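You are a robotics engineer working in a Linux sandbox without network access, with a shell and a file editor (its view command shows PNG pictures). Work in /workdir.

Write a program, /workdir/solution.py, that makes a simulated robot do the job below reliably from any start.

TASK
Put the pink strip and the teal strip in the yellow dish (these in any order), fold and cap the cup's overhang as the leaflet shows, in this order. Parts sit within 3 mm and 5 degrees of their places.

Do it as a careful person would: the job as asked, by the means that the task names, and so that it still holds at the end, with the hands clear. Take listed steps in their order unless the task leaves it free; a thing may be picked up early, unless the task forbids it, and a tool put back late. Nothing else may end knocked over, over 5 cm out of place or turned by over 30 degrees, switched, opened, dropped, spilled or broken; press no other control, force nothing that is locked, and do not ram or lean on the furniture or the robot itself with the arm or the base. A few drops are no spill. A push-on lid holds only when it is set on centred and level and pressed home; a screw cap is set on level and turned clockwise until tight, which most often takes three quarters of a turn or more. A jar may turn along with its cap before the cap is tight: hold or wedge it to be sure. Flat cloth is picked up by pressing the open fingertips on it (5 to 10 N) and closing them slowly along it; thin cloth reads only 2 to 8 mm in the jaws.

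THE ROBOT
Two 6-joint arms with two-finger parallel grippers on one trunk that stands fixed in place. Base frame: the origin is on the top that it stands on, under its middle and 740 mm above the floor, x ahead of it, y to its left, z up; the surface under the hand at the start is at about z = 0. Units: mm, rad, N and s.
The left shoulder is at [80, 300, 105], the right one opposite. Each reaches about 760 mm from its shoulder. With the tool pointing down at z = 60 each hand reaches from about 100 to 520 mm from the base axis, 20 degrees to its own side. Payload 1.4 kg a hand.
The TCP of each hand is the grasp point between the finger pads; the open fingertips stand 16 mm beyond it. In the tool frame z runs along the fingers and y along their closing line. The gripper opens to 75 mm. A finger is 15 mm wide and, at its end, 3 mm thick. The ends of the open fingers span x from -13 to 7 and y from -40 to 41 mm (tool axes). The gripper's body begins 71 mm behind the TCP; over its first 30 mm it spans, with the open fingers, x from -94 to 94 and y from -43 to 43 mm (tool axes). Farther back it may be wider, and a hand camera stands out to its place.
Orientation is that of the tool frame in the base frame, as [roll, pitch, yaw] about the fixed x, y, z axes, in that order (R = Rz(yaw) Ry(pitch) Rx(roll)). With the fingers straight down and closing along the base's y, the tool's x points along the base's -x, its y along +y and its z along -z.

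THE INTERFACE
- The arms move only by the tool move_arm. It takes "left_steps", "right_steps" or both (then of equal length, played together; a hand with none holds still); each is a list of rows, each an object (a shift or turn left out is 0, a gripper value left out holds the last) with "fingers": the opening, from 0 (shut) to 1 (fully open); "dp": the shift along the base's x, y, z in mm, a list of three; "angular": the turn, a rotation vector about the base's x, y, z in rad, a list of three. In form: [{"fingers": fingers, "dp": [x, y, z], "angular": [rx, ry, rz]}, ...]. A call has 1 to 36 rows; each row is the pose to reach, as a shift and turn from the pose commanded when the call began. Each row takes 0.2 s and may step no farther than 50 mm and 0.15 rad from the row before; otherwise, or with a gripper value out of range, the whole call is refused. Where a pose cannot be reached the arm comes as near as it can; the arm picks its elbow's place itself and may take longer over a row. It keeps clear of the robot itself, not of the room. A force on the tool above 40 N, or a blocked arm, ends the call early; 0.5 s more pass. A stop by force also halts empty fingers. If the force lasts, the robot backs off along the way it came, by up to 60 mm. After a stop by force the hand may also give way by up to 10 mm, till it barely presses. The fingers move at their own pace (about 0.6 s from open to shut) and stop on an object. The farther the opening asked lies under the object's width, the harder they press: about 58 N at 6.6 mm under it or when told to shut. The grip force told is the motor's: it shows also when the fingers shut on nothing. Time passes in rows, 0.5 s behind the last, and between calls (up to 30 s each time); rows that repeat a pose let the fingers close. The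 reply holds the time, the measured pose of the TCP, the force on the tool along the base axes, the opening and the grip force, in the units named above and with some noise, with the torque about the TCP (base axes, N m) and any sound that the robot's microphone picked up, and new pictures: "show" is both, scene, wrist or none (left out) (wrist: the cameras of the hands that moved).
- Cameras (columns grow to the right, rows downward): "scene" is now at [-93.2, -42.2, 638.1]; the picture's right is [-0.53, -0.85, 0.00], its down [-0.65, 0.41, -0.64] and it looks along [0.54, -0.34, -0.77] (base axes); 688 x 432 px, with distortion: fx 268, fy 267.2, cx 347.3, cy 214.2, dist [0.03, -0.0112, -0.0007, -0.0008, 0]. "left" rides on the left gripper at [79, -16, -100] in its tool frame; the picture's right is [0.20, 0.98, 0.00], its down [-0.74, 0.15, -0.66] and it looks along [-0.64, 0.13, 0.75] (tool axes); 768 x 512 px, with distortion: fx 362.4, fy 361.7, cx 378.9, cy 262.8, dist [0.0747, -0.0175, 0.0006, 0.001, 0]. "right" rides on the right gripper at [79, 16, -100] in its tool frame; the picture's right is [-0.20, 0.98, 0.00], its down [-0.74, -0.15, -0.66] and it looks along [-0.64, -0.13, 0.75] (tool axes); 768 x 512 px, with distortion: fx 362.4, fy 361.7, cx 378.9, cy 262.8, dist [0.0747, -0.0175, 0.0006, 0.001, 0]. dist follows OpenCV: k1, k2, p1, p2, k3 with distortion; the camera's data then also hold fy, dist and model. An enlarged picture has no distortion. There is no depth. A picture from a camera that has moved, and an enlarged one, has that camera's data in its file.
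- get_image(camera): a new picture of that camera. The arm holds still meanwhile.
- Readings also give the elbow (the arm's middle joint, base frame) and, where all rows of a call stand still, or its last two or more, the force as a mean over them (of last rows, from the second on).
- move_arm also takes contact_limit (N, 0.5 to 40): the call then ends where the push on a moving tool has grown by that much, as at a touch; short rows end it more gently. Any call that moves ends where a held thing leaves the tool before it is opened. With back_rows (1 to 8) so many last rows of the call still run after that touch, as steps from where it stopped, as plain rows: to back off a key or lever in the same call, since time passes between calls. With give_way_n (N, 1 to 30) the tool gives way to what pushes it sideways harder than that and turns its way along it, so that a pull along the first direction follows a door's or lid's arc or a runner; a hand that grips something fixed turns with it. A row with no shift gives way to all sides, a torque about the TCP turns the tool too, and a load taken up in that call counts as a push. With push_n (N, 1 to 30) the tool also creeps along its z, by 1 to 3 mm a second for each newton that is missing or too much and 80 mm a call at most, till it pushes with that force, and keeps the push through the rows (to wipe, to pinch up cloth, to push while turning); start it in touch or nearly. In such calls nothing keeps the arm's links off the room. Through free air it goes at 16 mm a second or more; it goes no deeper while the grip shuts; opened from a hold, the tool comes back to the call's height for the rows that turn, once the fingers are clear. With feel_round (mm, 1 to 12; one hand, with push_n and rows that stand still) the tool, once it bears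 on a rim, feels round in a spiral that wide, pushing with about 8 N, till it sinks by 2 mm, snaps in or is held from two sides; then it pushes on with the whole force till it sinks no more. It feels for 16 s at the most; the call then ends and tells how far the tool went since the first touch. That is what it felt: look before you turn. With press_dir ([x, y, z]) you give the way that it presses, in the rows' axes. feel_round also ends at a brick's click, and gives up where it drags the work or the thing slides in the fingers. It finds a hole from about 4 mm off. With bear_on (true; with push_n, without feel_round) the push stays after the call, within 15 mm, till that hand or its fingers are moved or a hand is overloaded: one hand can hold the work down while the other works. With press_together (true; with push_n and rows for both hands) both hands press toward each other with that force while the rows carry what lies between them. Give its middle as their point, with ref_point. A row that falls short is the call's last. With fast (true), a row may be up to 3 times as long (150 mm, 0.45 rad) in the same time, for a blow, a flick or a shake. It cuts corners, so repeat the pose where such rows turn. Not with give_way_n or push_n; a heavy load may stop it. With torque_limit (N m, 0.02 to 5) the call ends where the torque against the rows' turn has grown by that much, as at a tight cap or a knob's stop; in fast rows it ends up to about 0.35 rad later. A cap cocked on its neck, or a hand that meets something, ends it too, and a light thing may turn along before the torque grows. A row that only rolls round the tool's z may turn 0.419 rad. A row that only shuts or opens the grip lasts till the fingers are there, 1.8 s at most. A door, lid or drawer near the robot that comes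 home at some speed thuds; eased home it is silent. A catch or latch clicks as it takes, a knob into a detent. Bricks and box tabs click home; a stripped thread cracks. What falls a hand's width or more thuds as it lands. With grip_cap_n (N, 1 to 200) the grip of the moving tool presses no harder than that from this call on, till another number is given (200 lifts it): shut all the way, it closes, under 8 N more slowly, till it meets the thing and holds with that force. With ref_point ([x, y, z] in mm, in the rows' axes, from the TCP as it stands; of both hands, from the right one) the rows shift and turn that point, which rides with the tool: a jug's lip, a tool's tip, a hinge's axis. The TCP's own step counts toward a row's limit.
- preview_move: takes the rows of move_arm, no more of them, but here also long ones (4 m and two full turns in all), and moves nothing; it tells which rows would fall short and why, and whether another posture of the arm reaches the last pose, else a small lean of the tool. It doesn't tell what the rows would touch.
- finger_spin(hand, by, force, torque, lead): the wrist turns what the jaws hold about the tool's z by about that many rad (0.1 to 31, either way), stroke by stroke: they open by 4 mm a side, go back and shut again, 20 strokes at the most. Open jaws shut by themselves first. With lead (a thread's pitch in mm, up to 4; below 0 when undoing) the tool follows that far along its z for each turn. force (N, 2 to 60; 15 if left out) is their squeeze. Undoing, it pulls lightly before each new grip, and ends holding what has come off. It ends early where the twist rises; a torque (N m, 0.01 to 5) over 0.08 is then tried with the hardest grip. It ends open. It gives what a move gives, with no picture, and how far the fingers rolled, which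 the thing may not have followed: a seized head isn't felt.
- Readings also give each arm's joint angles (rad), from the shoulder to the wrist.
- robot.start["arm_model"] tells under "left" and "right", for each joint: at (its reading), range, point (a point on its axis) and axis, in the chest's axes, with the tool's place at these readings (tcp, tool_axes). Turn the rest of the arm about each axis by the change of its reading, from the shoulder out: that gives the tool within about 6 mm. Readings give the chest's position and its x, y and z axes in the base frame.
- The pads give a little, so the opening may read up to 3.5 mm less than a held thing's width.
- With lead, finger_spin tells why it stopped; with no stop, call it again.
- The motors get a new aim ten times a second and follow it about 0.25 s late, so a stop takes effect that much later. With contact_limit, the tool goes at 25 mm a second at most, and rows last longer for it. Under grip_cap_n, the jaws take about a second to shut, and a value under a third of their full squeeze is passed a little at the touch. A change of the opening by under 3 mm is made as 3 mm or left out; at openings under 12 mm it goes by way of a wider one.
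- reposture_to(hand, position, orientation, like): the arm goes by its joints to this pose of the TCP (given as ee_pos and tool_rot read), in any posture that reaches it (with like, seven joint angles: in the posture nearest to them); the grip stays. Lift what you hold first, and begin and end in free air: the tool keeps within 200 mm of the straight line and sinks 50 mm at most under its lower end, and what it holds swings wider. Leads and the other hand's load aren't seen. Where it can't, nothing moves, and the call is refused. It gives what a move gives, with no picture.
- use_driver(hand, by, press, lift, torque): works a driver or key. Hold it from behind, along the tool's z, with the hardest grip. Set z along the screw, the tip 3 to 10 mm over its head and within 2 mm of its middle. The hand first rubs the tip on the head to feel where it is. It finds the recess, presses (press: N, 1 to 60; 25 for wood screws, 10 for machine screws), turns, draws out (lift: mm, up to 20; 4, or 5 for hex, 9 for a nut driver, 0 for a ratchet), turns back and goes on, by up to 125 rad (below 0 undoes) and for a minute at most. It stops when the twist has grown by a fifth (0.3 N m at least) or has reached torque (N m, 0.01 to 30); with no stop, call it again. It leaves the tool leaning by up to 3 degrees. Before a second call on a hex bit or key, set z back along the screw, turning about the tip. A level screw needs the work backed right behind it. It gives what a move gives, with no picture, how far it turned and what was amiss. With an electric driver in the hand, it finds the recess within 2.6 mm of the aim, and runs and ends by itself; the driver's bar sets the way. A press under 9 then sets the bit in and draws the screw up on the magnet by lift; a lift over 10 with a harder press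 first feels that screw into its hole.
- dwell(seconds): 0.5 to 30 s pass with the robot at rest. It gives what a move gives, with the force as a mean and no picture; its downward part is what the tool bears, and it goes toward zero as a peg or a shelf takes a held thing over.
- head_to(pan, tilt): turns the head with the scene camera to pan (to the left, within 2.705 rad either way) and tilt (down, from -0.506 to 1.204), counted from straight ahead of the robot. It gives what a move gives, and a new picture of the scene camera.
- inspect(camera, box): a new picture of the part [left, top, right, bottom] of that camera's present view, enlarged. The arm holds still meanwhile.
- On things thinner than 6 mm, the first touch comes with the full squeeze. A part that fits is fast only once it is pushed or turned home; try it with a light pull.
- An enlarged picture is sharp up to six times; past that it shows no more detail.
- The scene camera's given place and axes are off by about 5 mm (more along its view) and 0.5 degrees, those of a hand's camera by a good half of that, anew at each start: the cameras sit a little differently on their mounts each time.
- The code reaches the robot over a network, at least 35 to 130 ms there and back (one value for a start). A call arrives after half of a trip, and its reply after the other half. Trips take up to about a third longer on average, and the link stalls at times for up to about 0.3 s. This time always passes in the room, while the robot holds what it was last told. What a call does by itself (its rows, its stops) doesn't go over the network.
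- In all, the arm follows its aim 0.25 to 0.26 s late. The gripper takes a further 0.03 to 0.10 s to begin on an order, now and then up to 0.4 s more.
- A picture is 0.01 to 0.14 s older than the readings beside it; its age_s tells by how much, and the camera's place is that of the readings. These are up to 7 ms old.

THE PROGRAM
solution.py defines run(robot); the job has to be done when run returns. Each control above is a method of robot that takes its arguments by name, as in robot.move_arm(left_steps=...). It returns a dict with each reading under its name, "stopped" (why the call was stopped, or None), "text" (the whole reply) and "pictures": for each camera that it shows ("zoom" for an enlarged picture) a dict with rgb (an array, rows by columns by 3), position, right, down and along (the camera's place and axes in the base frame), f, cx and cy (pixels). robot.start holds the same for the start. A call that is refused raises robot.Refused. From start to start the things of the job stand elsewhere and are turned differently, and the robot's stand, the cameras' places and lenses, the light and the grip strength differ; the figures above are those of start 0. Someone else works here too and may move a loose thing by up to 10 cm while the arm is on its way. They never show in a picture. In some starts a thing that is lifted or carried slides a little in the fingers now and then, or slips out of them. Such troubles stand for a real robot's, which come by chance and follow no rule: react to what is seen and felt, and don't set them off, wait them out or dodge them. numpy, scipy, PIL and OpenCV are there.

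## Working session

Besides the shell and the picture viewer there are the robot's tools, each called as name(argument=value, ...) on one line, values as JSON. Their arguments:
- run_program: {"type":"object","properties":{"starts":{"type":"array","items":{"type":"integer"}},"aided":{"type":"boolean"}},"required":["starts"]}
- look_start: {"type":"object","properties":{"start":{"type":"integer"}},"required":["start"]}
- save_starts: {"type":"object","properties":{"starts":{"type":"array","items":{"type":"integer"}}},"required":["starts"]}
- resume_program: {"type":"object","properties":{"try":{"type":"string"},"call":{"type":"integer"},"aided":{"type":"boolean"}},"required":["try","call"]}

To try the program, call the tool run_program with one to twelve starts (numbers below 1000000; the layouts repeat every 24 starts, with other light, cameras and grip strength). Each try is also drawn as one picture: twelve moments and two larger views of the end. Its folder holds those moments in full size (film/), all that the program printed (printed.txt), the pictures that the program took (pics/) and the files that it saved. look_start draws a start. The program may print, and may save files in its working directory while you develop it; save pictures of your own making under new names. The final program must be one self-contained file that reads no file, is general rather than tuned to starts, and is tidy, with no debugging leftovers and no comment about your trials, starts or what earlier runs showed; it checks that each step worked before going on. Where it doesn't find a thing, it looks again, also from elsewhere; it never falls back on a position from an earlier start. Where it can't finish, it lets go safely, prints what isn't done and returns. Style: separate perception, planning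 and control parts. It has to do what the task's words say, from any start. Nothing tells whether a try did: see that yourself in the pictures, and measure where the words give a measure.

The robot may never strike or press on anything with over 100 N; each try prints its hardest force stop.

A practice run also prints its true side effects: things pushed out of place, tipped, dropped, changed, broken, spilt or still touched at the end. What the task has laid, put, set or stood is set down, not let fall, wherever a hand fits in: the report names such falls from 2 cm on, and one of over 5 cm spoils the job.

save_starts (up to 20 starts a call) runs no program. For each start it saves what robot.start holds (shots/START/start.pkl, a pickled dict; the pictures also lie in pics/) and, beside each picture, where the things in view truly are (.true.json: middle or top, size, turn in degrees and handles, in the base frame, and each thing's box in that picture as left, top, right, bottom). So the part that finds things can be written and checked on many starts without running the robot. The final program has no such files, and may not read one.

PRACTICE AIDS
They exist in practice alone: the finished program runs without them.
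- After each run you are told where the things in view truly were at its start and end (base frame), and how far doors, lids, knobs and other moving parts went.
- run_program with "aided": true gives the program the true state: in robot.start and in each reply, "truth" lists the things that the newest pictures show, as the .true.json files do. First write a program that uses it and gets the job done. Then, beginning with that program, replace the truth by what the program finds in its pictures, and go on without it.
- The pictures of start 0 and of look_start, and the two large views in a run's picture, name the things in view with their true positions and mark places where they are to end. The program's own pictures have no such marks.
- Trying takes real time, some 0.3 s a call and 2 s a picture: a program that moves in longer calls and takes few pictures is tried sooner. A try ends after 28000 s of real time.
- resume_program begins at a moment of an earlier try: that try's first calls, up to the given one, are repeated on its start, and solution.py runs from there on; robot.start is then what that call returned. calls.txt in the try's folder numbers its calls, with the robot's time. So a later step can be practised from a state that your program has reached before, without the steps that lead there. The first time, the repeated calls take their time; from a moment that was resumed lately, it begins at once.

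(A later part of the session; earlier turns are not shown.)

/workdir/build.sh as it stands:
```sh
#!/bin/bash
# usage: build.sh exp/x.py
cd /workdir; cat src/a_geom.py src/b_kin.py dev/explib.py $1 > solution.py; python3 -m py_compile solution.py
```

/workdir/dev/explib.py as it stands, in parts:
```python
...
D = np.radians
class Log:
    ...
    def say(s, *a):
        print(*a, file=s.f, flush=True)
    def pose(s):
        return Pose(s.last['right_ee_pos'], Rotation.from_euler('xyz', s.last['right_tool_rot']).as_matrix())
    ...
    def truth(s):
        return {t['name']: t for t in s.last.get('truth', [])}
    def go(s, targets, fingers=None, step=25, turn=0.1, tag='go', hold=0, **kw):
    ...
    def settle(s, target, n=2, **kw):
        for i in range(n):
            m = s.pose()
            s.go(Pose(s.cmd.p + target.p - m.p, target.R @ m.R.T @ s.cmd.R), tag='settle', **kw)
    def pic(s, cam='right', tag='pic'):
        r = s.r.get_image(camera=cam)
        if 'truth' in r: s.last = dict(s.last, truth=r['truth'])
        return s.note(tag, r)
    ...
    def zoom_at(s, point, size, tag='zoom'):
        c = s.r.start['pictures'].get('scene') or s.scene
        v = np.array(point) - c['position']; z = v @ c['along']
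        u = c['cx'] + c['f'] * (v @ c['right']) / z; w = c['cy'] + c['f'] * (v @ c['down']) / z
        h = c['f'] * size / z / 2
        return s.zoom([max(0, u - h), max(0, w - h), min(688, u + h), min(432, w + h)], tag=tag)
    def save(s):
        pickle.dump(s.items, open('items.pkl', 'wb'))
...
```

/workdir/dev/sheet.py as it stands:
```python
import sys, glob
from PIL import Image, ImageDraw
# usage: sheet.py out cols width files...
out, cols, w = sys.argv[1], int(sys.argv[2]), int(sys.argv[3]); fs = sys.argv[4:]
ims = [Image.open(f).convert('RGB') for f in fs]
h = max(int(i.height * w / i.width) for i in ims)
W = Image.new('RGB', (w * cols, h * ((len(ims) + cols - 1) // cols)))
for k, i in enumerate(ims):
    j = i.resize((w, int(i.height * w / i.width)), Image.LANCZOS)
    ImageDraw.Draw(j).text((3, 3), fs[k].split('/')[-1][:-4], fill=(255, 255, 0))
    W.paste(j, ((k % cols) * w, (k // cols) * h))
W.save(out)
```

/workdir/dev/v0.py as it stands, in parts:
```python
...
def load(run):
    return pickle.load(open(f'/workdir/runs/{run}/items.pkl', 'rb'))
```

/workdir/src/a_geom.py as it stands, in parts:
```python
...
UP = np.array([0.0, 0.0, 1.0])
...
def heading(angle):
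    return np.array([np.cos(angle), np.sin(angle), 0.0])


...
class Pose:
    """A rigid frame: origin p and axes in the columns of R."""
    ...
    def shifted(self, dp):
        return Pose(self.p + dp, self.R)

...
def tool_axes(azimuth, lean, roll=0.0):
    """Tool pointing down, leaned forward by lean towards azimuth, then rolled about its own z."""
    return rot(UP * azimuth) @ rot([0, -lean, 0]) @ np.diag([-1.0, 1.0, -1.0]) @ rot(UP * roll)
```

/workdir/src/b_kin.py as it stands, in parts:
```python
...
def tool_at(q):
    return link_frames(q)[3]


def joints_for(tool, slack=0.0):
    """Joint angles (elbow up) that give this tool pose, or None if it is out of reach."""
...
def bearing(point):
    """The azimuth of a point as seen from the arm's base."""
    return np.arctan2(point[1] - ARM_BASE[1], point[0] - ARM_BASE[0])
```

```bash
cd /workdir; cat exp/e4.py exp/e5.py; cat dev/v0.py dev/p0.py
```

```text
DQ = np.array([0, 0, 0, 0, 0, D(-4.3)])
def rd(P): return tool_at(joints_for(P, 0.2) - DQ)
def run(robot):
    L = Log(robot)
    try:
        L.pic('scene'); T = L.truth(); L.scene = L.items[-1][2]['pictures']['scene']
        cup = Pose(T['slim cup']['centre'], rot(UP * D(T['wooden cup rest']['yaw'])))
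        peg = np.array(T['purple cup peg']['centre']) * [1, 1, 0]
        for name, x0, a0, x1, a1, gam in (('teal strip', 62, .73, -58, .15, 55),):
            rad = np.array([0, np.sin(a0), np.cos(a0)]); t = unit([x1 - x0, 27 * (a1 - a0) * np.cos(a0), -27 * (a1 - a0) * np.sin(a0)])
            u = -np.sin(D(19)) * t + np.cos(D(19)) * rad; n = np.cos(D(19)) * t + np.sin(D(19)) * rad
            grip = cup(np.array([x0, 0, 0]) + rad * 27 + u * 17); u = cup.R @ u; n = cup.R @ n
            z = rot(n * np.sign(n[0]) * D(gam)) @ -u; x = np.cross(n, z); x *= -np.sign(x[1])
            P = Pose(grip - z * 8, axes(z, x)); L.say(name, joints_for(P), z)
            L.go(Pose([290, -230, 150], tool_axes(D(20), D(0), D(-40))), fingers=0.3)
            L.go(rd(P.shifted(-z * 15)))
            L.go(rd(P), step=8); L.settle(rd(P), 1, show='wrist')
            L.zoom_at(cup([0, 0, 40]), 150)
            L.go(L.cmd, fingers=0, hold=4, show='wrist'); brief(L, name, 'slim cup')
            for k in range(4):
                L.go(L.cmd.shifted(cup.R @ rad * (2 if k < 3 else 40)), step=4, show='wrist' if k in (2, 3) else None); brief(L, name, 'slim cup')
            L.zoom_at(cup([0, 0, 60]), 200)
            L.go(Pose([300, -60, 130], tool_axes(D(45), D(5), D(-45))))
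            L.go(Pose([300 - 100 * (gam > 0), -30, 60], tool_axes(D(45), D(5), D(-45))))
            L.go(L.cmd, fingers=0.4, hold=3)
            L.go(L.cmd.shifted([0, 0, 80]), show='wrist'); brief(L, name, 'slim cup')
        L.pic('scene'); T = L.truth(); cup.p = np.array(T['slim cup']['centre'], float)
        R = cup.R @ tool_axes(0, D(-15)); P = Pose(cup([22, 0, 0]), R); L.say(joints_for(P))
        L.go(rd(Pose(cup([22, 0, 80]), cup.R @ tool_axes(0, D(-5)))), fingers=1, show='wrist')
        L.go(rd(P), step=10); L.settle(rd(P), 1, show='wrist')
        L.go(L.cmd, fingers=0, hold=4, show='wrist'); brief(L, 'slim cup')
        L.go(rd(Pose(cup([22, 0, 80]), cup.R @ tool_axes(0, D(-5)))), step=10, show='wrist'); brief(L, 'slim cup')
        L.go(rd(Pose([400, -290, 220], tool_axes(D(0), D(40)))))
        b = bearing(peg); R = tool_axes(b, D(75))
        L.go(rd(Pose(peg + heading(b - np.pi / 2) * 75 + [0, 0, 200], R)), show='both'); brief(L, 'slim cup')
        L.go(rd(Pose(peg + heading(b - np.pi / 2) * 75 + [0, 0, 300], R)))
        P = Pose(peg + [0, 0, 300], R)
        L.go(rd(P)); L.settle(rd(P), 1, show='both'); brief(L, 'slim cup'); tabs(L)
        L.zoom_at(peg + [0, 0, 200], 300)
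    finally:
        L.save()
DQ = np.array([0, 0, 0, 0, 0, D(-4.3)])
def rd(P): return tool_at(joints_for(P, 0.2) - DQ)
def run(robot):
    r0 = robot.get_image(camera='scene'); sc = r0['pictures']['scene']; robot.start = robot.dwell(seconds=0.5); robot.start['pictures'] = {}
    L = Log(robot); L.scene = sc
    try:
        peg = np.array([475, -161, 0.]); b = bearing(peg)
        L.go(L.cmd.shifted([0, 0, -40]), step=5, contact_limit=10, show='wrist'); brief(L, 'slim cup', 'purple cup peg')
        L.go(L.cmd.shifted([0, 0, -90]), step=5, contact_limit=10, show='wrist'); brief(L, 'slim cup', 'purple cup peg')
        L.go(L.cmd.shifted([0, 0, -60]), step=4, contact_limit=10, show='wrist'); brief(L, 'slim cup', 'purple cup peg')
        L.zoom_at(peg + [0, 0, 110], 260)
        L.go(L.cmd, fingers=1, hold=3, show='wrist'); brief(L, 'slim cup', 'purple cup peg')
        L.go(L.cmd.shifted(-heading(b) * 70 + UP * 30), step=10, show='wrist')
        L.go(rd(Pose(peg - heading(b) * 90 + UP * 220, tool_axes(b, D(35)))), fingers=0, show='wrist')
        L.go(rd(Pose(peg - heading(b) * 40 + UP * 235, tool_axes(b, D(35)))), show='both'); brief(L, 'slim cup', 'purple cup peg'); tabs(L)
        L.zoom_at(peg + [0, 0, 200], 90)
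        L.go(rd(Pose(peg - heading(b) * 5 + UP * 225, tool_axes(b, D(35)))), show='wrist')
        L.go(L.cmd.shifted([0, 0, -35]), step=2, contact_limit=4, show='wrist'); tabs(L)
        L.zoom_at(peg + [0, 0, 200], 90)
    finally:
        L.save()
import sys, pickle, json
sys.path.insert(0, '/workdir/src')
from a_geom import *
from scipy.optimize import least_squares
class Cam:
    def __init__(s, d):
        s.pose = Pose(d['position'], np.array([d['right'], d['down'], d['along']]).T)
        u, _, v = np.linalg.svd(s.pose.R); s.pose.R = u @ v
        s.K = np.array([[d['f'], 0, d['cx']], [0, d.get('fy', d['f']), d['cy']], [0, 0, 1]])
        s.rgb = cv2.undistort(d['rgb'], s.K, np.array(d['dist'], float)) if 'dist' in d else d['rgb']
    def proj(s, P, pose=None):
        q = (pose or s.pose).inv()(P)
        return q[..., :2] / np.maximum(q[..., 2:], 5) * s.K[[0, 1], [0, 1]] + s.K[:2, 2]
def load(run):
    return pickle.load(open(f'/workdir/runs/{run}/items.pkl', 'rb'))
import sys; sys.path.insert(0,'/workdir/dev')
from v0 import *
from scipy.ndimage import map_coordinates
D=np.radians
def ring(r,z,n=40):
    a=np.arange(n)*2*np.pi/n; return np.c_[r*np.cos(a),r*np.sin(a),np.full(n,z)]
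def box(x0,x1,y0,y1,z0,z1): return np.array([[x,y,z] for x in (x0,x1) for y in (y0,y1) for z in (z0,z1)],float)
def rrect(a,b,r,z):
    t=np.linspace(0,np.pi/2,6); out=[]
    for k,(sx,sy) in enumerate([(1,1),(-1,1),(-1,-1),(1,-1)]):
        out.append(np.c_[sx*(a-r)+r*np.cos(t+k*np.pi/2),sy*(b-r)+r*np.sin(t+k*np.pi/2),np.full(6,z)])
    return np.vstack(out)
def hull_sd(uv,pts):
    h=cv2.convexHull(uv.astype(np.float32),returnPoints=False)[:,0]
    a=uv[h]; e=np.roll(a,-1,0)-a; L2=(e*e).sum(1)+1e-9
    dx=pts[:,0,None]-a[:,0]; dy=pts[:,1,None]-a[:,1]
    t=np.clip((dx*e[:,0]+dy*e[:,1])/L2,0,1)
    d=np.sqrt(((dx-t*e[:,0])**2+(dy-t*e[:,1])**2).min(1))
    inside=(dx*e[:,1]-dy*e[:,0]<=0).all(1)
    return np.where(inside,-d,d)
def classes(rgb):
    hsv=cv2.cvtColor(cv2.GaussianBlur(rgb,(0,0),0.7).astype(np.float32)/255,cv2.COLOR_RGB2HSV); h,s,v=hsv[...,0],hsv[...,1],hsv[...,2]
    return dict(peg=(h>245)&(h<290)&(s>.3)&(v>.12), dish=(h>45)&(h<65)&(s>.42)&(v>.25), wood=(h>20)&(h<42)&(s>.33)&(s<.74)&(v>.15),
        cap=(h>30)&(h<48)&(s>.76)&(v>.12), pink=(h>315)&(h<348)&(s>.42)&(v>.2), teal=(h>160)&(h<190)&(s>.55)&(v>.12))
def outline(c,mask,valid,step=3):
    cs,_=cv2.findContours(mask.astype(np.uint8),cv2.RETR_LIST,cv2.CHAIN_APPROX_NONE)
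    cs=[k[::step,0] for k in cs if len(k)>40]
    if not cs: return np.zeros((0,2))
    p=np.vstack(cs); p=p[valid[p[:,1],p[:,0]]]
    g=cv2.GaussianBlur(mask.astype(np.float32),(0,0),1.5)
    n=-np.c_[cv2.Sobel(g,-1,1,0)[p[:,1],p[:,0]],cv2.Sobel(g,-1,0,1)[p[:,1],p[:,0]]]; n/=np.linalg.norm(n,axis=1,keepdims=True)+1e-9
    t=np.arange(-2.5,3.51,.25); q=p[:,None]+t[:,None]*n[:,None]
    col=np.stack([map_coordinates(c.rgb[...,k].astype(np.float32),[q[...,1],q[...,0]],order=1,mode='nearest') for k in range(3)],-1)
    d=col[:,-2:].mean(1)-col[:,:2].mean(1); f=((col-col[:,:2].mean(1,keepdims=True))*d[:,None]).sum(2)/((d*d).sum(1)[:,None]+1e-6)
    off=t[-1]+.125-np.clip(f,0,1).sum(1)*.25
    return p+off[:,None]*n
def strip(x0,a0,x1,a1,w,mid,tip,R=27.2):
    # cup frame: x along, origin on axis; a from vertical toward +y
    t=np.linspace(0,1,7); x=x0+(x1-x0)*t; a=a0+(a1-a0)*t
    c=np.c_[x,R*np.sin(a),R*np.cos(a)]; nr=np.c_[0*a,np.sin(a),np.cos(a)]
    tg=unit(np.gradient(c,axis=0)); sd=unit(np.cross(nr,tg))
    c=np.vstack([c[0]-tg[0]*tip[0]+nr[0]*tip[1],c[0]-tg[0]*mid[0]+nr[0]*mid[1],c]); sd=np.vstack([sd[:1],sd[:1],sd])
    return [np.array([c[i]-sd[i]*w/2,c[i]+sd[i]*w/2,c[i+1]+sd[i+1]*w/2,c[i+1]-sd[i+1]*w/2]) for i in range(len(c)-1)]
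S0=dict(pegR=22.2,pegz0=54,pegz1=60,pegr0=18.5,pegz2=171,pegr2=15.5,dr=12,db=4,da=100,dw=70,resth=8,rl=110,rw=50,capR=30,
  px0=-63,pa0=0.0,px1=56,pa1=-.65,w=7,pm0=4,pm1=6,pt0=8,pt1=22,tx0=56,ta0=.8,tx1=-63,ta1=.3,tm0=4,tm1=6,tt0=8,tt1=22)
def shapes(S):
    off=np.array([-5,0,50])
    return dict(peg=[np.vstack([ring(S['pegr0'],S['pegz0']),ring(S['pegR'],S['pegz1']),ring(S['pegR'],S['pegz2']),ring(S['pegr2'],181)])],
      dish=[np.vstack([rrect(S['da'],S['dw'],S['dr'],38),rrect(S['da']-S['db'],S['dw']-S['db'],S['dr'],8)])],
      wood=[box(-S['rl'],S['rl'],-S['rw'],S['rw'],0,S['resth'])],
      cap=[np.vstack([ring(S['capR'],8),ring(S['capR'],18.5),ring(S['capR']-1.5,20)])],
      pink=[q+off for q in strip(S['px0'],S['pa0'],S['px1'],S['pa1'],S['w'],(S['pm0'],S['pm1']),(S['pt0'],S['pt1']))],
      teal=[q+off for q in strip(S['tx0'],S['ta0'],S['tx1'],S['ta1'],S['w'],(S['tm0'],S['tm1']),(S['tt0'],S['tt1']))])
FING=np.array([[95,455],[130,385],[262,212],[296,205],[312,260],[318,388],[372,388],[385,425],[520,420],[460,260],[458,172],[490,168],[560,250],[695,345],[705,385],[650,470],[650,512],[150,512]])
def validmask(c,wrist):
    v=np.zeros(c.rgb.shape[:2],np.uint8); v[5:-5,5:-5]=1
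    v[cv2.dilate((c.rgb.sum(2)==0).astype(np.uint8),np.ones((9,9),np.uint8))>0]=0
    if wrist: cv2.fillPoly(v,[FING],0)
    return v>0
def objposes(truth):
    T={t['name']:t for t in truth}; f=lambda n,k='centre':Pose([*T[n][k][:2],0],rot(UP*D(T[n]['yaw'])))
    r=f('wooden cup rest')
    return dict(peg=f('purple cup peg'),dish=f('dish','top'),wood=r,pink=r,teal=r,cap=f('gold foot cap'))
def moved(pose,x,about): 
    return pose.turned(x[3:6],about).shifted(x[:3])
def resid(c,pose,sh,O,pts):
    out=[]
    for k,p in pts.items():
        if len(p)==0: continue
        out.append(np.min([hull_sd(c.proj(O[k](part),pose),p) for part in sh[k]],0))
    return np.concatenate(out) if out else np.zeros(0)
def near(c,pose,sh,O,pts,lim):
    o={}
    for k,p in pts.items():
        if len(p)==0 or min((pose.inv()(O[k](part))[:,2]).min() for part in sh[k])<20: continue
        o[k]=p[np.abs(resid(c,pose,sh,O,{k:p}))<lim]
    return o
def fitcam(c,sh,O,pts,about,x=None,sig=(8,D(4))):
    x=np.zeros(6) if x is None else x; sc=c.K[0,0]/362
    for lim,fs in ((45,12),(25,5),(10,2),(4,.7)):
        P=near(c,moved(c.pose,x,about),sh,O,pts,lim*max(1,sc*.4))
        def f(x):
            r=resid(c,moved(c.pose,x,about),sh,O,P); s=fs*max(1,sc*.4)
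            return np.r_[np.sign(r)*np.sqrt(np.log1p((r/s)**2))*.5,x[:3]/sig[0],x[3:]/sig[1]]
        res=least_squares(f,x,x_scale=[1,1,1,.005,.005,.005],diff_step=None,max_nfev=15); x=res.x
    cov=np.linalg.inv(res.jac.T@res.jac)
    return x,P,np.sqrt(np.diag(cov))
def draw(c,pose,sh,O,P=None):
    im=c.rgb.copy()
    for k in sh:
        for part in sh[k]:
            if pose.inv()(O[k](part))[:,2].min()<20: continue
            cv2.polylines(im,[(cv2.convexHull(c.proj(O[k](part),pose).astype(np.float32))*16).astype(np.int32)],True,(255,0,0),1,cv2.LINE_AA,4)
    for p in (P or {}).values():
        for q in p: cv2.circle(im,(int(q[0]*16),int(q[1]*16)),12,(0,255,0),-1,cv2.LINE_AA,4)
    return im
```

```bash
cd /workdir; cat runs/010_start12/log.txt; ls runs/010_start12/pics; tail -20 runs/010_start12/calls.txt
```

```text
1 go t 63.9 p [ 474.9 -157.9  260.9] err [1.3 0.  1.3] [ 0.1 -0.2 -0.2] F [2.2, 0.8, 1.4] w 53.5 54.1  
{'slim cup': ([474.0, -159.0, 234.0], -70.0, 1), 'purple cup peg': ([475.0, -161.0, 91.0], -93.0, 0)}
2 go t 68.1 p [ 475.1 -158.   171.6] err [ 1.5 -0.1  2. ] [ 0.  -0.2 -0.3] F [0.0, -0.3, 0.4] w 53.5 54.1  
{'slim cup': ([474.0, -160.0, 145.0], -71.0, 1), 'purple cup peg': ([475.0, -161.0, 91.0], -93.0, 0)}
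3 go t 71.0 p [ 476.2 -158.2  138.3] err [ 2.6 -0.3 28.7] [ 0.6 -1.5 -0.7] F [-6.6, -3.1, 0.9] w 53.3 53.2 stopped in row 12 (right hand): the force on the tool changed by as much as was asked; the commanded pose now lies on the row's line, as far along as the tool got stopped in row 12 (right hand): the force on the tool changed by as much as was asked; the commanded pose now lies on the row's line, as far along as the tool got
{'slim cup': ([476.0, -160.0, 113.0], -71.0, 0), 'purple cup peg': ([475.0, -161.0, 91.0], -93.0, 0)}
5 go t 72.7 p [ 476.3 -157.5  138. ] err [ 0.1  0.7 -0.3] [-0.  -0.6  0.3] F [0.7, -0.3, 1.0] w 75.1 0.1  
{'slim cup': ([475.0, -160.0, 113.0], -71.0, 0), 'purple cup peg': ([475.0, -161.0, 91.0], -93.0, 0)}
6 go t 74.9 p [ 411.  -178.5  168.8] err [1.2 1.9 0.5] [ 0.1 -0.8  0.5] F [3.9, 0.3, 1.8] w 75.1 0.1  
7 go t 77.1 p [ 389.1 -185.2  219.8] err [ 0.4  1.2 -0.3] [ 0.4 -0.6  0.4] F [-2.1, -0.6, -2.8] w 0.0 40.6  
8 go t 78.3 p [ 437.9 -168.   236.7] err [1.8 2.5 1.6] [ 0.4 -0.7  0.4] F [-4.5, -2.4, -4.1] w 0.0 40.4  
{'slim cup': ([475.0, -160.0, 113.0], -71.0, 0), 'purple cup peg': ([475.0, -161.0, 91.0], -93.0, 0)}
{'fourth': (-4.0, [450.0, -158.0, 196.0]), 'fifth': (-4.0, [457.0, -176.0, 196.0]), 'third': (-4.0, [459.0, -141.0, 196.0]), 'sixth': (-4.0, [474.0, -185.0, 196.0]), 'second': (-4.0, [477.0, -135.0, 196.0]), 'seventh': (-4.0, [492.0, -179.0, 196.0]), 'first': (-4.0, [494.0, -143.0, 196.0]), 'eighth': (-4.0, [500.0, -161.0, 196.0])}
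10 go t 79.5 p [ 469.8 -156.7  224.5] err [ 0.5  2.7 -0.6] [ 0.4 -0.5  0.4] F [-3.4, -1.6, -2.5] w 0.0 41.0  
11 go t 80.6 p [ 470.8 -157.4  224.2] err [ 1.5  2.  34.1] [ 0.4 -0.6  0.3] F [-2.0, -0.4, -1.8] w 0.0 40.0 stopped in row 3 (right hand): the force on the tool changed by as much as was asked; the commanded pose now lies on the row's line, as far along as the tool got stopped in row 3 (right hand): the force on the tool changed by as much as was asked; the commanded pose now lies on the row's line, as far along as the tool got
{'third': (-4.0, [459.0, -141.0, 196.0]), 'fourth': (-4.0, [450.0, -158.0, 196.0]), 'second': (-4.0, [477.0, -135.0, 196.0]), 'fifth': (-4.0, [457.0, -176.0, 196.0]), 'first': (-4.0, [494.0, -143.0, 196.0]), 'sixth': (-4.0, [474.0, -185.0, 196.0]), 'eighth': (-4.0, [500.0, -161.0, 196.0]), 'seventh': (-4.0, [492.0, -179.0, 196.0])}
056_zoom.json
056_zoom.png
057_scene.json
057_scene.png
059_right.json
059_right.png
060_right.json
060_right.png
062_right.json
062_right.png
063_zoom.json
063_zoom.png
064_right.json
064_right.png
065_right.json
065_right.png
067_right.json
067_right.png
068_right.json
068_right.png
068_scene.json
068_scene.png
069_zoom.json
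069_zoom.png
070_right.json
070_right.png
071_right.json
071_right.png
072_zoom.json
072_zoom.png
39 54.5 s move_arm
40 56.5 s move_arm
41 58.1 s move_arm
42 59.3 s move_arm
43 60.2 s move_arm
44 60.5 s inspect
45 60.6 s get_image
46 61.7 s dwell
47 63.9 s move_arm
48 68.1 s move_arm
49 71.0 s move_arm
50 71.1 s inspect
51 72.7 s move_arm
52 74.9 s move_arm
53 77.1 s move_arm
54 78.3 s move_arm
55 78.5 s inspect
56 79.5 s move_arm
57 80.6 s move_arm
58 80.7 s inspect
```

View /workdir/start0/pics/000_scene.png

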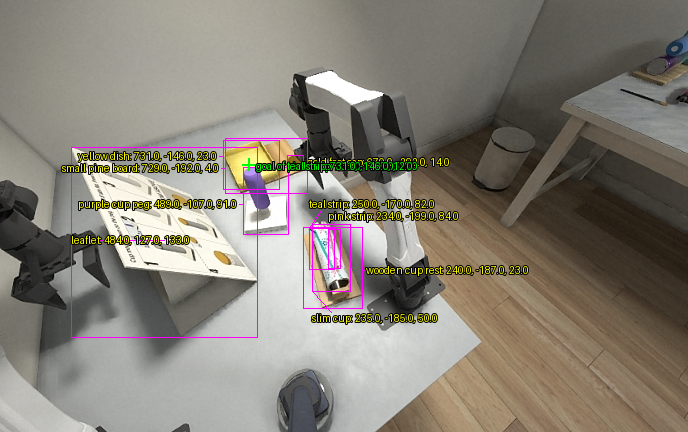

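```bash
cd /workdir; python3 dev/sheet.py view/a.png 2 760 runs/010_start12/pics/068_right.png runs/010_start12/pics/071_right.png runs/010_start12/pics/072_zoom.png runs/010_start12/pics/067_right.png; python3 - <<'E'
import pickle
it=pickle.load(open('/workdir/runs/010_start12/items.pkl','rb'))
for t in it[-2][2]['truth']: print(t)
print(it[-2][2]['text'])
E
```

```text
{'name': 'dish', 'top': [675.0, -120.0, 12.0], 'size': [194.0, 134.0], 'yaw': 12.0}
{'name': 'teal strip', 'centre': [161.0, -87.0, 3.0], 'size': [128.0, 11.0, 22.0], 'yaw': -166.0, 'tilt': 104, 'foot_top_z': [-5.0, 12.0]}
{'name': 'purple cup peg', 'centre': [475.0, -161.0, 91.0], 'size': [120.0, 120.0, 181.0], 'yaw': -93.0, 'tilt': 0, 'foot_top_z': [0.0, 181.0]}
{'name': 'slim cup', 'centre': [475.0, -160.0, 113.0], 'size': [54.0, 54.0, 165.0], 'yaw': -71.0, 'tilt': 0, 'foot_top_z': [30.0, 195.0]}
{'name': 'gold foot cap', 'centre': [755.0, -275.0, 14.0], 'size': [60.0, 60.0, 12.0], 'yaw': 90.0, 'tilt': 15, 'foot_top_z': [-2.0, 29.0]}
{'name': 'third vinyl tab', 'centre': [459.0, -141.0, 200.0], 'moves': 'turns', 'axis': [0.75, 0.66, 0.0], 'pivot': [459.0, -141.0, 196.0], 'now': -4.0, 'shut_open': [90.0, 0.0]}
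{'name': 'fourth vinyl tab', 'centre': [450.0, -158.0, 200.0], 'moves': 'turns', 'axis': [0.06, 1.0, 0.0], 'pivot': [450.0, -158.0, 196.0], 'now': -4.0, 'shut_open': [90.0, 0.0]}
{'name': 'second vinyl tab', 'centre': [477.0, -135.0, 200.0], 'moves': 'turns', 'axis': [1.0, -0.06, 0.0], 'pivot': [477.0, -135.0, 196.0], 'now': -4.0, 'shut_open': [90.0, 0.0]}
{'name': 'fifth vinyl tab', 'centre': [456.0, -177.0, 200.0], 'moves': 'turns', 'axis': [-0.66, 0.75, 0.0], 'pivot': [457.0, -176.0, 196.0], 'now': -4.0, 'shut_open': [90.0, 0.0]}
{'name': 'first vinyl tab', 'centre': [494.0, -143.0, 200.0], 'moves': 'turns', 'axis': [0.66, -0.75, 0.0], 'pivot': [494.0, -143.0, 196.0], 'now': -4.0, 'shut_open': [90.0, 0.0]}
{'name': 'sixth vinyl tab', 'centre': [474.0, -185.0, 200.0], 'moves': 'turns', 'axis': [-1.0, 0.06, 0.0], 'pivot': [474.0, -185.0, 196.0], 'now': -4.0, 'shut_open': [90.0, 0.0]}
{'name': 'eighth vinyl tab', 'centre': [500.0, -161.0, 200.0], 'moves': 'turns', 'axis': [-0.06, -1.0, 0.0], 'pivot': [500.0, -161.0, 196.0], 'now': -4.0, 'shut_open': [90.0, 0.0]}
{'name': 'seventh vinyl tab', 'centre': [492.0, -179.0, 200.0], 'moves': 'turns', 'axis': [-0.75, -0.66, 0.0], 'pivot': [492.0, -179.0, 196.0], 'now': -4.0, 'shut_open': [90.0, 0.0]}
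{'name': 'leaflet', 'centre': [585.0, 144.0, 133.0], 'size': [420.0, 193.0, 265.0], 'yaw': -15.0, 'tilt': 0, 'foot_top_z': [0.0, 265.0]}
{'name': 'yellow dish', 'centre': [675.0, -120.0, 23.0], 'size': [200.0, 140.0, 30.0], 'yaw': 12.0, 'tilt': 0, 'foot_top_z': [8.0, 38.0]}
{'name': 'wooden cup rest', 'centre': [273.0, -193.0, 23.0], 'size': [220.0, 100.0, 45.0], 'yaw': -13.0, 'tilt': 0, 'foot_top_z': [0.0, 45.0]}
time_s: 80.6
left_ee_pos: [399.5, 298.7, 125.6]
left_tool_rot: [3.14, 0.005, 3.138]
left_contact_force: [-0.4, -0.1, -0.7]
left_wrist_torque: [-0.02, 0.02, -0.02]
left_gripper_width: 75.1
left_gripper_force: 0.0
left_joint angles: [0.005, 0.435, 0.0, 1.292, 1.412, 1.573, 0.0]
left_elbow: [190.9, 299.0, 344.9]
right_ee_pos: [470.8, -157.4, 224.2]
right_tool_rot: [3.084, 0.621, -2.908]
right_contact_force: [-2.0, -0.4, -1.8]
right_wrist_torque: [-0.04, -0.03, 0.0]
right_gripper_width: 0.0
right_gripper_force: 40.0
right_joint angles: [0.325, 0.281, 0.0, 1.182, 1.056, 1.566, 0.073]
right_elbow: [148.0, -270.2, 358.9]
right joints allow a turn about the tool's z of: [1.92, -2.094]
chest position: [0.1, 0.1, 104.8]
chest axes: [[1.0, 0.0, 0.0], [0.0, 1.0, 0.0], [0.0, 0.0, 1.0]]
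stopped in row 3 (right hand): the force on the tool changed by as much as was asked; the commanded pose now lies on the row's line, as far along as the tool got
```

View /workdir/view/a.png

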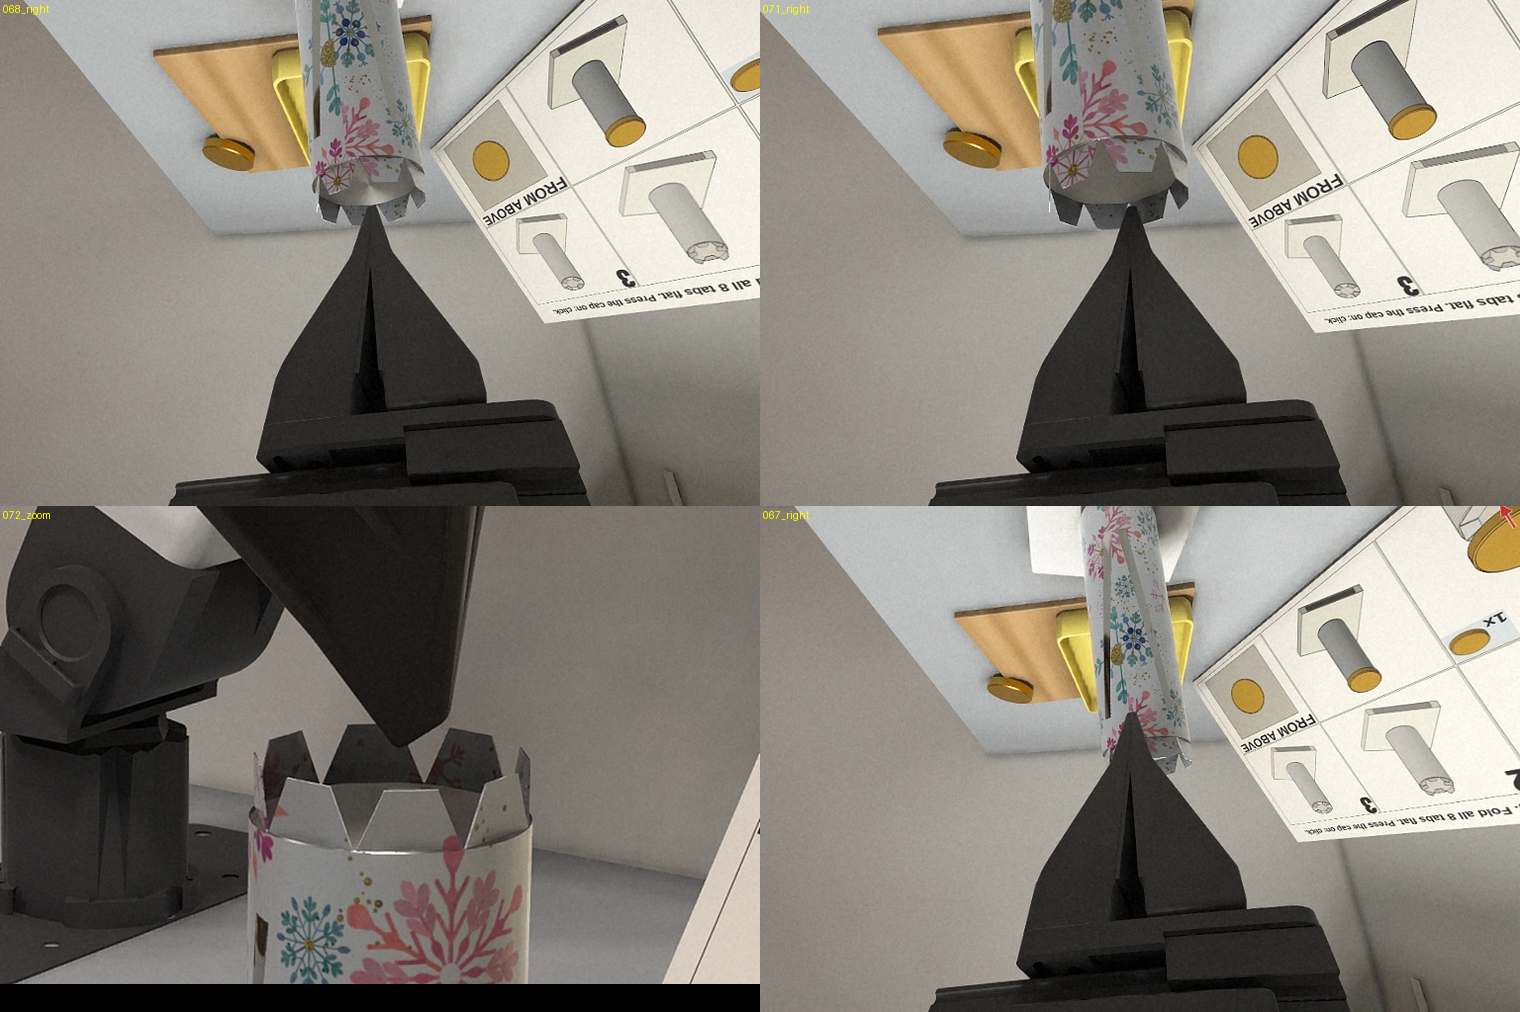

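```bash
cd /workdir; python3 - <<'E'
import pickle,glob
for run in ['009_start12','010_start12','006_start7']:
    it=pickle.load(open(f'/workdir/runs/{run}/items.pkl','rb'))
    print(run,[ (r.get('time_s'),t['centre'],t['tilt']) for _,_,r in it for t in r.get('truth',[]) if t['name']=='gold foot cap'][::3])
import json
for s in range(24):
    for f in sorted(glob.glob(f'shots/{s}/pics/*.true.json')):
        T=json.load(open(f)); T=T if isinstance(T,list) else T.get('things',T)
        c=[(t['centre'],t['tilt']) for t in T if t['name']=='gold foot cap']
        b=[(t['centre'],t['yaw']) for t in T if t['name']=='small pine board']
        if c: print(s,c,b); break
E
cat > exp/e6.py <<'E'
DQ = np.array([0, 0, 0, 0, 0, D(-4.3)])
def rd(P): return tool_at(joints_for(P, 0.2) - DQ)
def tabs(L):
    o = 'first second third fourth fifth sixth seventh eighth'.split(); T = L.truth()
    L.say('   tabs', [T.get(k + ' vinyl tab', {}).get('now') for k in o], T.get('slim cup', {}).get('centre'), T.get('slim cup', {}).get('yaw'), T.get('purple cup peg', {}).get('centre'))
def run(robot):
    r0 = robot.get_image(camera='scene'); sc = r0['pictures']['scene']; robot.start = robot.dwell(seconds=0.5); robot.start['pictures'] = {}
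    L = Log(robot); L.scene = sc
    try:
        peg = np.array([475, -160, 0.]); b = bearing(peg); R = tool_axes(b, D(35))
        tip = lambda p: rd(Pose(np.array(p) - R @ [-6, 0, 16], R))
        L.go(tip(peg + UP * 205), step=3)
        L.go(L.cmd.shifted([0, 0, -25]), step=2, contact_limit=10, show='wrist'); tabs(L)
        L.zoom_at(peg + [0, 0, 200], 90)
        zt = L.pose()([-6, 0, 16])[2]; L.say('touch', L.pose()([-6, 0, 16]))
        for ang, h in ((np.arctan2(2, -25), 4), (np.arctan2(-25, -1), 2), (np.arctan2(-1, 25), 2)):
            u = heading(ang)
            L.go(tip(peg + UP * (zt + 20)), step=10)
            L.go(tip(peg + u * 40 + UP * (zt + 20)), step=10)
            L.go(tip(peg + u * 40 + UP * (zt + h)), step=5); L.settle(tip(peg + u * 40 + UP * (zt + h)), 1, show='wrist')
            for r in (24, 18, 12):
                L.go(L.cmd.shifted(-u * (16 if r == 24 else 6)), step=3, show='wrist'); tabs(L)
                L.zoom_at(peg + [0, 0, 200], 90)
            L.go(L.cmd.shifted(UP * 20), step=10, show='wrist'); tabs(L)
            L.zoom_at(peg + [0, 0, 200], 90)
        robot.dwell(seconds=10); L.pic(); tabs(L)
    finally:
        L.save()
E
./build.sh exp/e6.py
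```

```text
009_start12 [(22.5, [755.0, -275.0, 14.0], 15), (24.8, [755.0, -275.0, 14.0], 15), (None, [755.0, -275.0, 14.0], 15), (30.1, [755.0, -275.0, 14.0], 15), (None, [755.0, -275.0, 14.0], 15), (39.0, [755.0, -275.0, 14.0], 15), (44.9, [755.0, -275.0, 14.0], 15), (49.9, [755.0, -275.0, 14.0], 15), (56.5, [755.0, -275.0, 14.0], 15), (60.2, [755.0, -275.0, 14.0], 15)]
010_start12 [(61.7, [755.0, -275.0, 14.0], 15), (71.0, [755.0, -275.0, 14.0], 15), (74.9, [755.0, -275.0, 14.0], 15), (None, [755.0, -275.0, 14.0], 15), (None, [755.0, -275.0, 14.0], 15)]
006_start7 [(0.0, [654.0, -266.0, 14.0], 0), (None, [654.0, -266.0, 14.0], 0), (None, [654.0, -266.0, 14.0], 0), (8.6, [654.0, -266.0, 14.0], 0), (13.1, [654.0, -266.0, 14.0], 0), (23.0, [654.0, -266.0, 14.0], 0), (27.2, [654.0, -266.0, 14.0], 0), (31.9, [654.0, -266.0, 14.0], 0), (38.2, [654.0, -266.0, 14.0], 0)]
0 [([670.0, -292.0, 14.0], 0)] [([729.0, -192.0, 4.0], -2.0)]
1 [([709.0, -284.0, 14.0], 0)] [([685.0, -170.0, 4.0], 7.0)]
2 [([592.0, -289.0, 14.0], 0)] [([672.0, -195.0, 4.0], -6.0)]
3 [([749.0, -289.0, 14.0], 0)] [([731.0, -189.0, 4.0], -23.0)]
4 [([734.0, -290.0, 14.0], 0)] [([753.0, -182.0, 4.0], 5.0)]
5 [([615.0, -261.0, 14.0], 0)] [([721.0, -195.0, 4.0], -26.0)]
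6 [([640.0, -290.0, 14.0], 0)] [([703.0, -176.0, 4.0], 4.0)]
7 [([654.0, -266.0, 14.0], 0)] []
8 [([804.0, -261.0, 14.0], 0)] [([771.0, -180.0, 4.0], -2.0)]
9 [([804.0, -291.0, 14.0], 0)] [([738.0, -174.0, 4.0], -5.0)]
10 [([616.0, -254.0, 14.0], 0)] [([661.0, -155.0, 4.0], 8.0)]
11 [([761.0, -284.0, 14.0], 0)] [([773.0, -188.0, 4.0], -16.0)]
12 [([755.0, -275.0, 14.0], 15)] []
13 [([764.0, -277.0, 14.0], 0)] [([719.0, -191.0, 4.0], -4.0)]
14 [([650.0, -227.0, 14.0], 0)] [([733.0, -176.0, 4.0], -22.0)]
15 [([633.0, -270.0, 13.0], 14)] [([722.0, -160.0, 4.0], -10.0)]
16 [([755.0, -263.0, 14.0], 0)] [([690.0, -168.0, 4.0], -9.0)]
17 [([780.0, -254.0, 13.0], 14)] [([687.0, -155.0, 4.0], 1.0)]
18 [([606.0, -292.0, 11.0], 10)] [([690.0, -162.0, 4.0], 0.0)]
19 [([746.0, -239.0, 14.0], 0)] [([710.0, -152.0, 4.0], -14.0)]
20 [([816.0, -275.0, 14.0], 0)] [([779.0, -191.0, 4.0], -11.0)]
21 [([684.0, -246.0, 14.0], 0)] [([766.0, -183.0, 4.0], -28.0)]
22 [([698.0, -280.0, 14.0], 0)] [([714.0, -172.0, 4.0], -13.0)]
23 [([749.0, -277.0, 14.0], 0)] [([739.0, -158.0, 4.0], -22.0)]
```

resume_program(try="010_start12", call=58, aided=true)

```text
start 12: the program ran to its end; ended at 126 s after 43 calls; force stops 0; side effects: teal strip was let fall 4 cm into its place; picture: runs/011_start12/film.png
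truly, at the start (base frame, mm): pink strip middle [266.0, -208.0, 84.0], turned -20.0 degrees; dish top [675.0, -120.0, 12.0], turned 12.0 degrees; teal strip middle [281.0, -179.0, 82.0], turned 174.0 degrees; purple cup peg middle [475.0, -161.0, 91.0], turned -93.0 degrees; slim cup middle [267.0, -195.0, 50.0], turned -103.0 degrees; gold foot cap middle [755.0, -275.0, 14.0], turned 90.0 degrees; fifth vinyl tab middle [350.0, -224.0, 73.0], turned to -4.0 degrees (shut 90.0, open 0.0); sixth vinyl tab middle [347.0, -237.0, 60.0], turned to -4.0 degrees (shut 90.0, open 0.0); fourth vinyl tab middle [354.0, -205.0, 73.0], turned to -4.0 degrees (shut 90.0, open 0.0); seventh vinyl tab middle [347.0, -237.0, 41.0], turned to -4.0 degrees (shut 90.0, open 0.0); third vinyl tab middle [357.0, -192.0, 60.0], turned to -4.0 degrees (shut 90.0, open 0.0); eighth vinyl tab middle [350.0, -224.0, 27.0], turned to -4.0 degrees (shut 90.0, open 0.0); second vinyl tab middle [357.0, -192.0, 41.0], turned to -4.0 degrees (shut 90.0, open 0.0); first vinyl tab middle [354.0, -205.0, 27.0], turned to -4.0 degrees (shut 90.0, open 0.0); wooden cup rest middle [272.0, -196.0, 23.0], turned -13.0 degrees; leaflet middle [585.0, 144.0, 133.0], turned -15.0 degrees
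truly, at the end (base frame, mm): dish top [675.0, -120.0, 12.0], turned 12.0 degrees; teal strip middle [161.0, -87.0, 3.0], turned -166.0 degrees; purple cup peg middle [475.0, -161.0, 91.0], turned -93.0 degrees; slim cup middle [474.0, -160.0, 113.0], turned -74.0 degrees; gold foot cap middle [755.0, -275.0, 14.0], turned 90.0 degrees; fifth vinyl tab middle [455.0, -175.0, 200.0], turned to 10.5 degrees (shut 90.0, open 0.0); sixth vinyl tab middle [471.0, -181.0, 198.0], turned to 58.7 degrees (shut 90.0, open 0.0); fourth vinyl tab middle [452.0, -158.0, 199.0], turned to 45.9 degrees (shut 90.0, open 0.0); seventh vinyl tab middle [489.0, -180.0, 200.0], turned to -4.0 degrees (shut 90.0, open 0.0); third vinyl tab middle [458.0, -141.0, 200.0], turned to -4.0 degrees (shut 90.0, open 0.0); second vinyl tab middle [476.0, -135.0, 200.0], turned to -4.0 degrees (shut 90.0, open 0.0); eighth vinyl tab middle [494.0, -162.0, 196.0], turned to 90.0 degrees (shut 90.0, open 0.0); first vinyl tab middle [493.0, -144.0, 200.0], turned to -4.0 degrees (shut 90.0, open 0.0); leaflet middle [585.0, 144.0, 133.0], turned -15.0 degrees; yellow dish middle [675.0, -120.0, 23.0], turned 12.0 degrees; wooden cup rest middle [273.0, -193.0, 23.0], turned -13.0 degrees
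truly, parts that move: fifth vinyl tab turns from 90 (shut) to 0 (open) degrees: -4 at the start, -4 to 10.5 on the way, 10.5 at the end; sixth vinyl tab turns from 90 (shut) to 0 (open) degrees: -4 at the start, -4 to 58.7 on the way, 58.7 at the end; fourth vinyl tab turns from 90 (shut) to 0 (open) degrees: -4 at the start, -4 to 45.9 on the way, 45.9 at the end; seventh vinyl tab turns from 90 (shut) to 0 (open) degrees: -4 at the start, -4 to -4 on the way, -4 at the end; third vinyl tab turns from 90 (shut) to 0 (open) degrees: -4 at the start, -4 to -4 on the way, -4 at the end; eighth vinyl tab turns from 90 (shut) to 0 (open) degrees: -4 at the start, -4 to 90 on the way, 90 at the end; second vinyl tab turns from 90 (shut) to 0 (open) degrees: -4 at the start, -4 to -4 on the way, -4 at the end; first vinyl tab turns from 90 (shut) to 0 (open) degrees: -4 at the start, -4 to -4 on the way, -4 at the end
```

```bash
cd /workdir; cut -c1-170 runs/011_start12/log.txt; python3 dev/sheet.py view/a.png 4 390 $(ls runs/011_start12/pics/*zoom.png | tail -13)
```

```text
1 go t 83.5 p [ 459.7 -161.9  214.3] err [-1.  -0.6 -0.4] [0.2 0.2 0.1] F [5.9, 2.8, 4.0] w 0.0 40.9  
2 go t 85.0 p [ 460.8 -161.3  212. ] err [ 0.1  0.  22.3] [ 0.2 -0.3  0.1] F [-5.6, -1.2, -4.0] w 0.0 40.9 stopped in row 5 (right hand): the force on the tool changed by
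   tabs [-4.0, -4.0, -4.0, -4.0, -4.0, -4.0, -4.0, -4.0] [475.0, -160.0, 113.0] -71.0 [475.0, -161.0, 91.0]
touch [ 474.31917467 -157.16945581  202.39945205]
4 go t 86.4 p [ 460. -162.  232.] err [-0.7 -0.7 -0.1] [0.  0.3 0.1] F [-5.5, -2.4, -4.2] w 0.0 40.8  
5 go t 88.0 p [ 419.4 -159.4  230.3] err [-1.4 -1.2 -1.8] [-0.2  0.8  0.3] F [2.7, 1.0, 3.1] w 0.0 40.3  
6 go t 89.4 p [ 420.2 -158.9  216.1] err [-0.6 -0.7 -0. ] [-0.2  0.8  0.2] F [2.3, 1.1, 0.1] w 0.0 40.9  
7 settle t 90.2 p [ 420.3 -158.1  215.2] err [-1.1 -0.7 -1. ] [-0.2  0.6  0.2] F [2.3, 1.0, 1.2] w 0.0 41.5  
8 go t 92.0 p [ 437.  -159.6  217. ] err [-0.4 -0.9  0.8] [-0.   0.2 -0.2] F [-3.0, -0.6, -2.2] w 0.0 40.6  
   tabs [-4.0, -4.0, -4.0, -1.0, -4.0, -4.0, -4.0, -4.0] [475.0, -160.0, 113.0] -71.0 [475.0, -161.0, 91.0]
10 go t 93.1 p [ 443.  -159.3  216.3] err [-0.4 -0.1  0.1] [-0.1  0.2 -0.3] F [-2.5, -0.1, -2.3] w 0.0 41.1  
   tabs [-4.0, -4.0, -4.0, 29.3, -4.0, -4.0, -4.0, -4.0] [475.0, -160.0, 113.0] -71.0 [475.0, -161.0, 91.0]
12 go t 94.2 p [ 448.9 -159.4  216.8] err [-0.4  0.2  0.6] [-0.1  0.2 -0.3] F [-4.7, -0.5, -3.9] w 0.0 40.6  
   tabs [-4.0, -4.0, -4.0, 45.9, -4.0, -4.0, -4.0, -4.0] [475.0, -160.0, 113.0] -71.0 [475.0, -161.0, 91.0]
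14 go t 95.3 p [ 447.7 -160.   236.5] err [-1.6 -0.4  0.3] [-0.2  0.4 -0.1] F [0.2, 0.2, -1.7] w 0.0 40.9  
   tabs [-4.0, -4.0, -4.0, 45.9, -4.0, -4.0, -4.0, -4.0] [475.0, -160.0, 113.0] -71.0 [475.0, -161.0, 91.0]
16 go t 96.4 p [ 459.8 -161.8  232.9] err [-0.9 -0.5  0.8] [-0.1  0.3 -0.2] F [-5.4, -1.1, -4.3] w 0.0 41.0  
17 go t 97.8 p [ 458.4 -202.9  230.1] err [-0.7 -1.6 -2. ] [-0.2  0.6 -0.2] F [3.5, 0.9, 2.1] w 0.0 40.8  
18 go t 99.2 p [ 458.3 -202.5  212.8] err [-0.8 -1.2 -1.3] [-0.2  0.6 -0.2] F [3.8, 1.3, 3.2] w 0.0 40.9  
19 settle t 99.9 p [ 459.  -201.9  214.1] err [-0.9 -1.8 -1.4] [-0.4  0.8 -0.3] F [5.4, 1.9, 3.9] w 0.0 40.6  
20 go t 101.8 p [ 460.  -185.3  216.4] err [-0.5 -1.2  0.9] [-0.3  0.3 -0.1] F [-2.9, -1.8, -2.4] w 0.0 40.4  
   tabs [-4.0, -4.0, -4.0, 45.9, -4.0, 22.0, -4.0, -4.0] [475.0, -160.0, 113.0] -71.0 [475.0, -161.0, 91.0]
22 go t 103.0 p [ 460.5 -181.   216.3] err [-0.3 -2.9  0.8] [-0.5  0.2 -0.1] F [-2.8, -2.0, -1.5] w 0.0 41.0  
   tabs [-4.0, -4.0, -4.0, 45.9, -2.0, 44.4, -4.0, -4.0] [475.0, -160.0, 113.0] -72.0 [475.0, -161.0, 91.0]
24 go t 104.3 p [ 461.3 -177.5  216.6] err [ 0.3 -5.3  1.1] [-1.4  0.  -0.4] F [-2.0, -2.5, -1.9] w 0.0 40.9  
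   tabs [-4.0, -4.0, -4.0, 45.9, 9.7, 58.6, -4.0, -4.0] [475.0, -160.0, 113.0] -74.0 [475.0, -161.0, 91.0]
26 go t 105.4 p [ 460.8 -175.1  235.4] err [-0.2 -2.9 -0.1] [-0.8  0.2 -0.2] F [-3.3, -1.9, -3.8] w 0.0 40.6  
   tabs [-4.0, -4.0, -4.0, 45.9, 10.5, 58.7, -4.0, -4.0] [475.0, -160.0, 113.0] -74.0 [475.0, -161.0, 91.0]
28 go t 106.5 p [ 460.4 -162.2  232.9] err [-0.3 -0.9  0.8] [-0.2  0.1  0.3] F [-4.7, -2.4, -4.5] w 0.0 40.8  
29 go t 108.1 p [ 500.4 -163.3  232.8] err [-0.3 -0.4  0.7] [-0.3 -0.  -0.2] F [-5.7, -1.8, -4.0] w 0.0 40.3  
30 go t 109.5 p [ 501.  -162.7  213.9] err [ 0.3  0.2 -0.2] [-0.3  0.2 -0.1] F [3.9, 0.3, 1.8] w 0.0 41.1  
31 settle t 110.3 p [ 501.2 -163.   213.8] err [ 0.9  0.2 -0.6] [-0.6  0.6 -0.3] F [0.6, 0.9, 0.3] w 0.0 39.9  
32 go t 112.1 p [ 488.4 -162.8  216.3] err [ 4.1 -0.2  1.9] [-0.2 -0.4 -0.2] F [3.1, 1.4, 1.9] w 0.0 40.1  
   tabs [-4.0, -4.0, -4.0, 45.9, 10.5, 58.7, -4.0, 69.9] [474.0, -160.0, 113.0] -74.0 [475.0, -161.0, 91.0]
34 go t 113.2 p [ 478.5 -163.3  213.6] err [ 0.2 -1.  -0.8] [-0.3  0.5 -0.1] F [4.6, 1.2, 2.0] w 0.0 41.2  heard: click
   tabs [-4.0, -4.0, -4.0, 45.9, 10.5, 58.7, -4.0, 90.0] [474.0, -160.0, 113.0] -74.0 [475.0, -161.0, 91.0]
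36 go t 114.3 p [ 471.2 -162.3  213. ] err [-1.1 -0.2 -1.4] [-0.2  0.6  0.1] F [4.6, 1.0, 2.3] w 0.0 40.7  
   tabs [-4.0, -4.0, -4.0, 45.9, 10.5, 58.7, -4.0, 90.0] [474.0, -160.0, 113.0] -74.0 [475.0, -161.0, 91.0]
38 go t 115.4 p [ 470.9 -162.5  234.7] err [-1.4 -0.4  0.3] [-0.1  0.2  0.1] F [-5.6, -2.6, -3.9] w 0.0 40.8  
   tabs [-4.0, -4.0, -4.0, 45.9, 10.5, 58.7, -4.0, 90.0] [474.0, -160.0, 113.0] -74.0 [475.0, -161.0, 91.0]
   tabs [-4.0, -4.0, -4.0, 45.9, 10.5, 58.7, -4.0, 90.0] [474.0, -160.0, 113.0] -74.0 [475.0, -161.0, 91.0]
```

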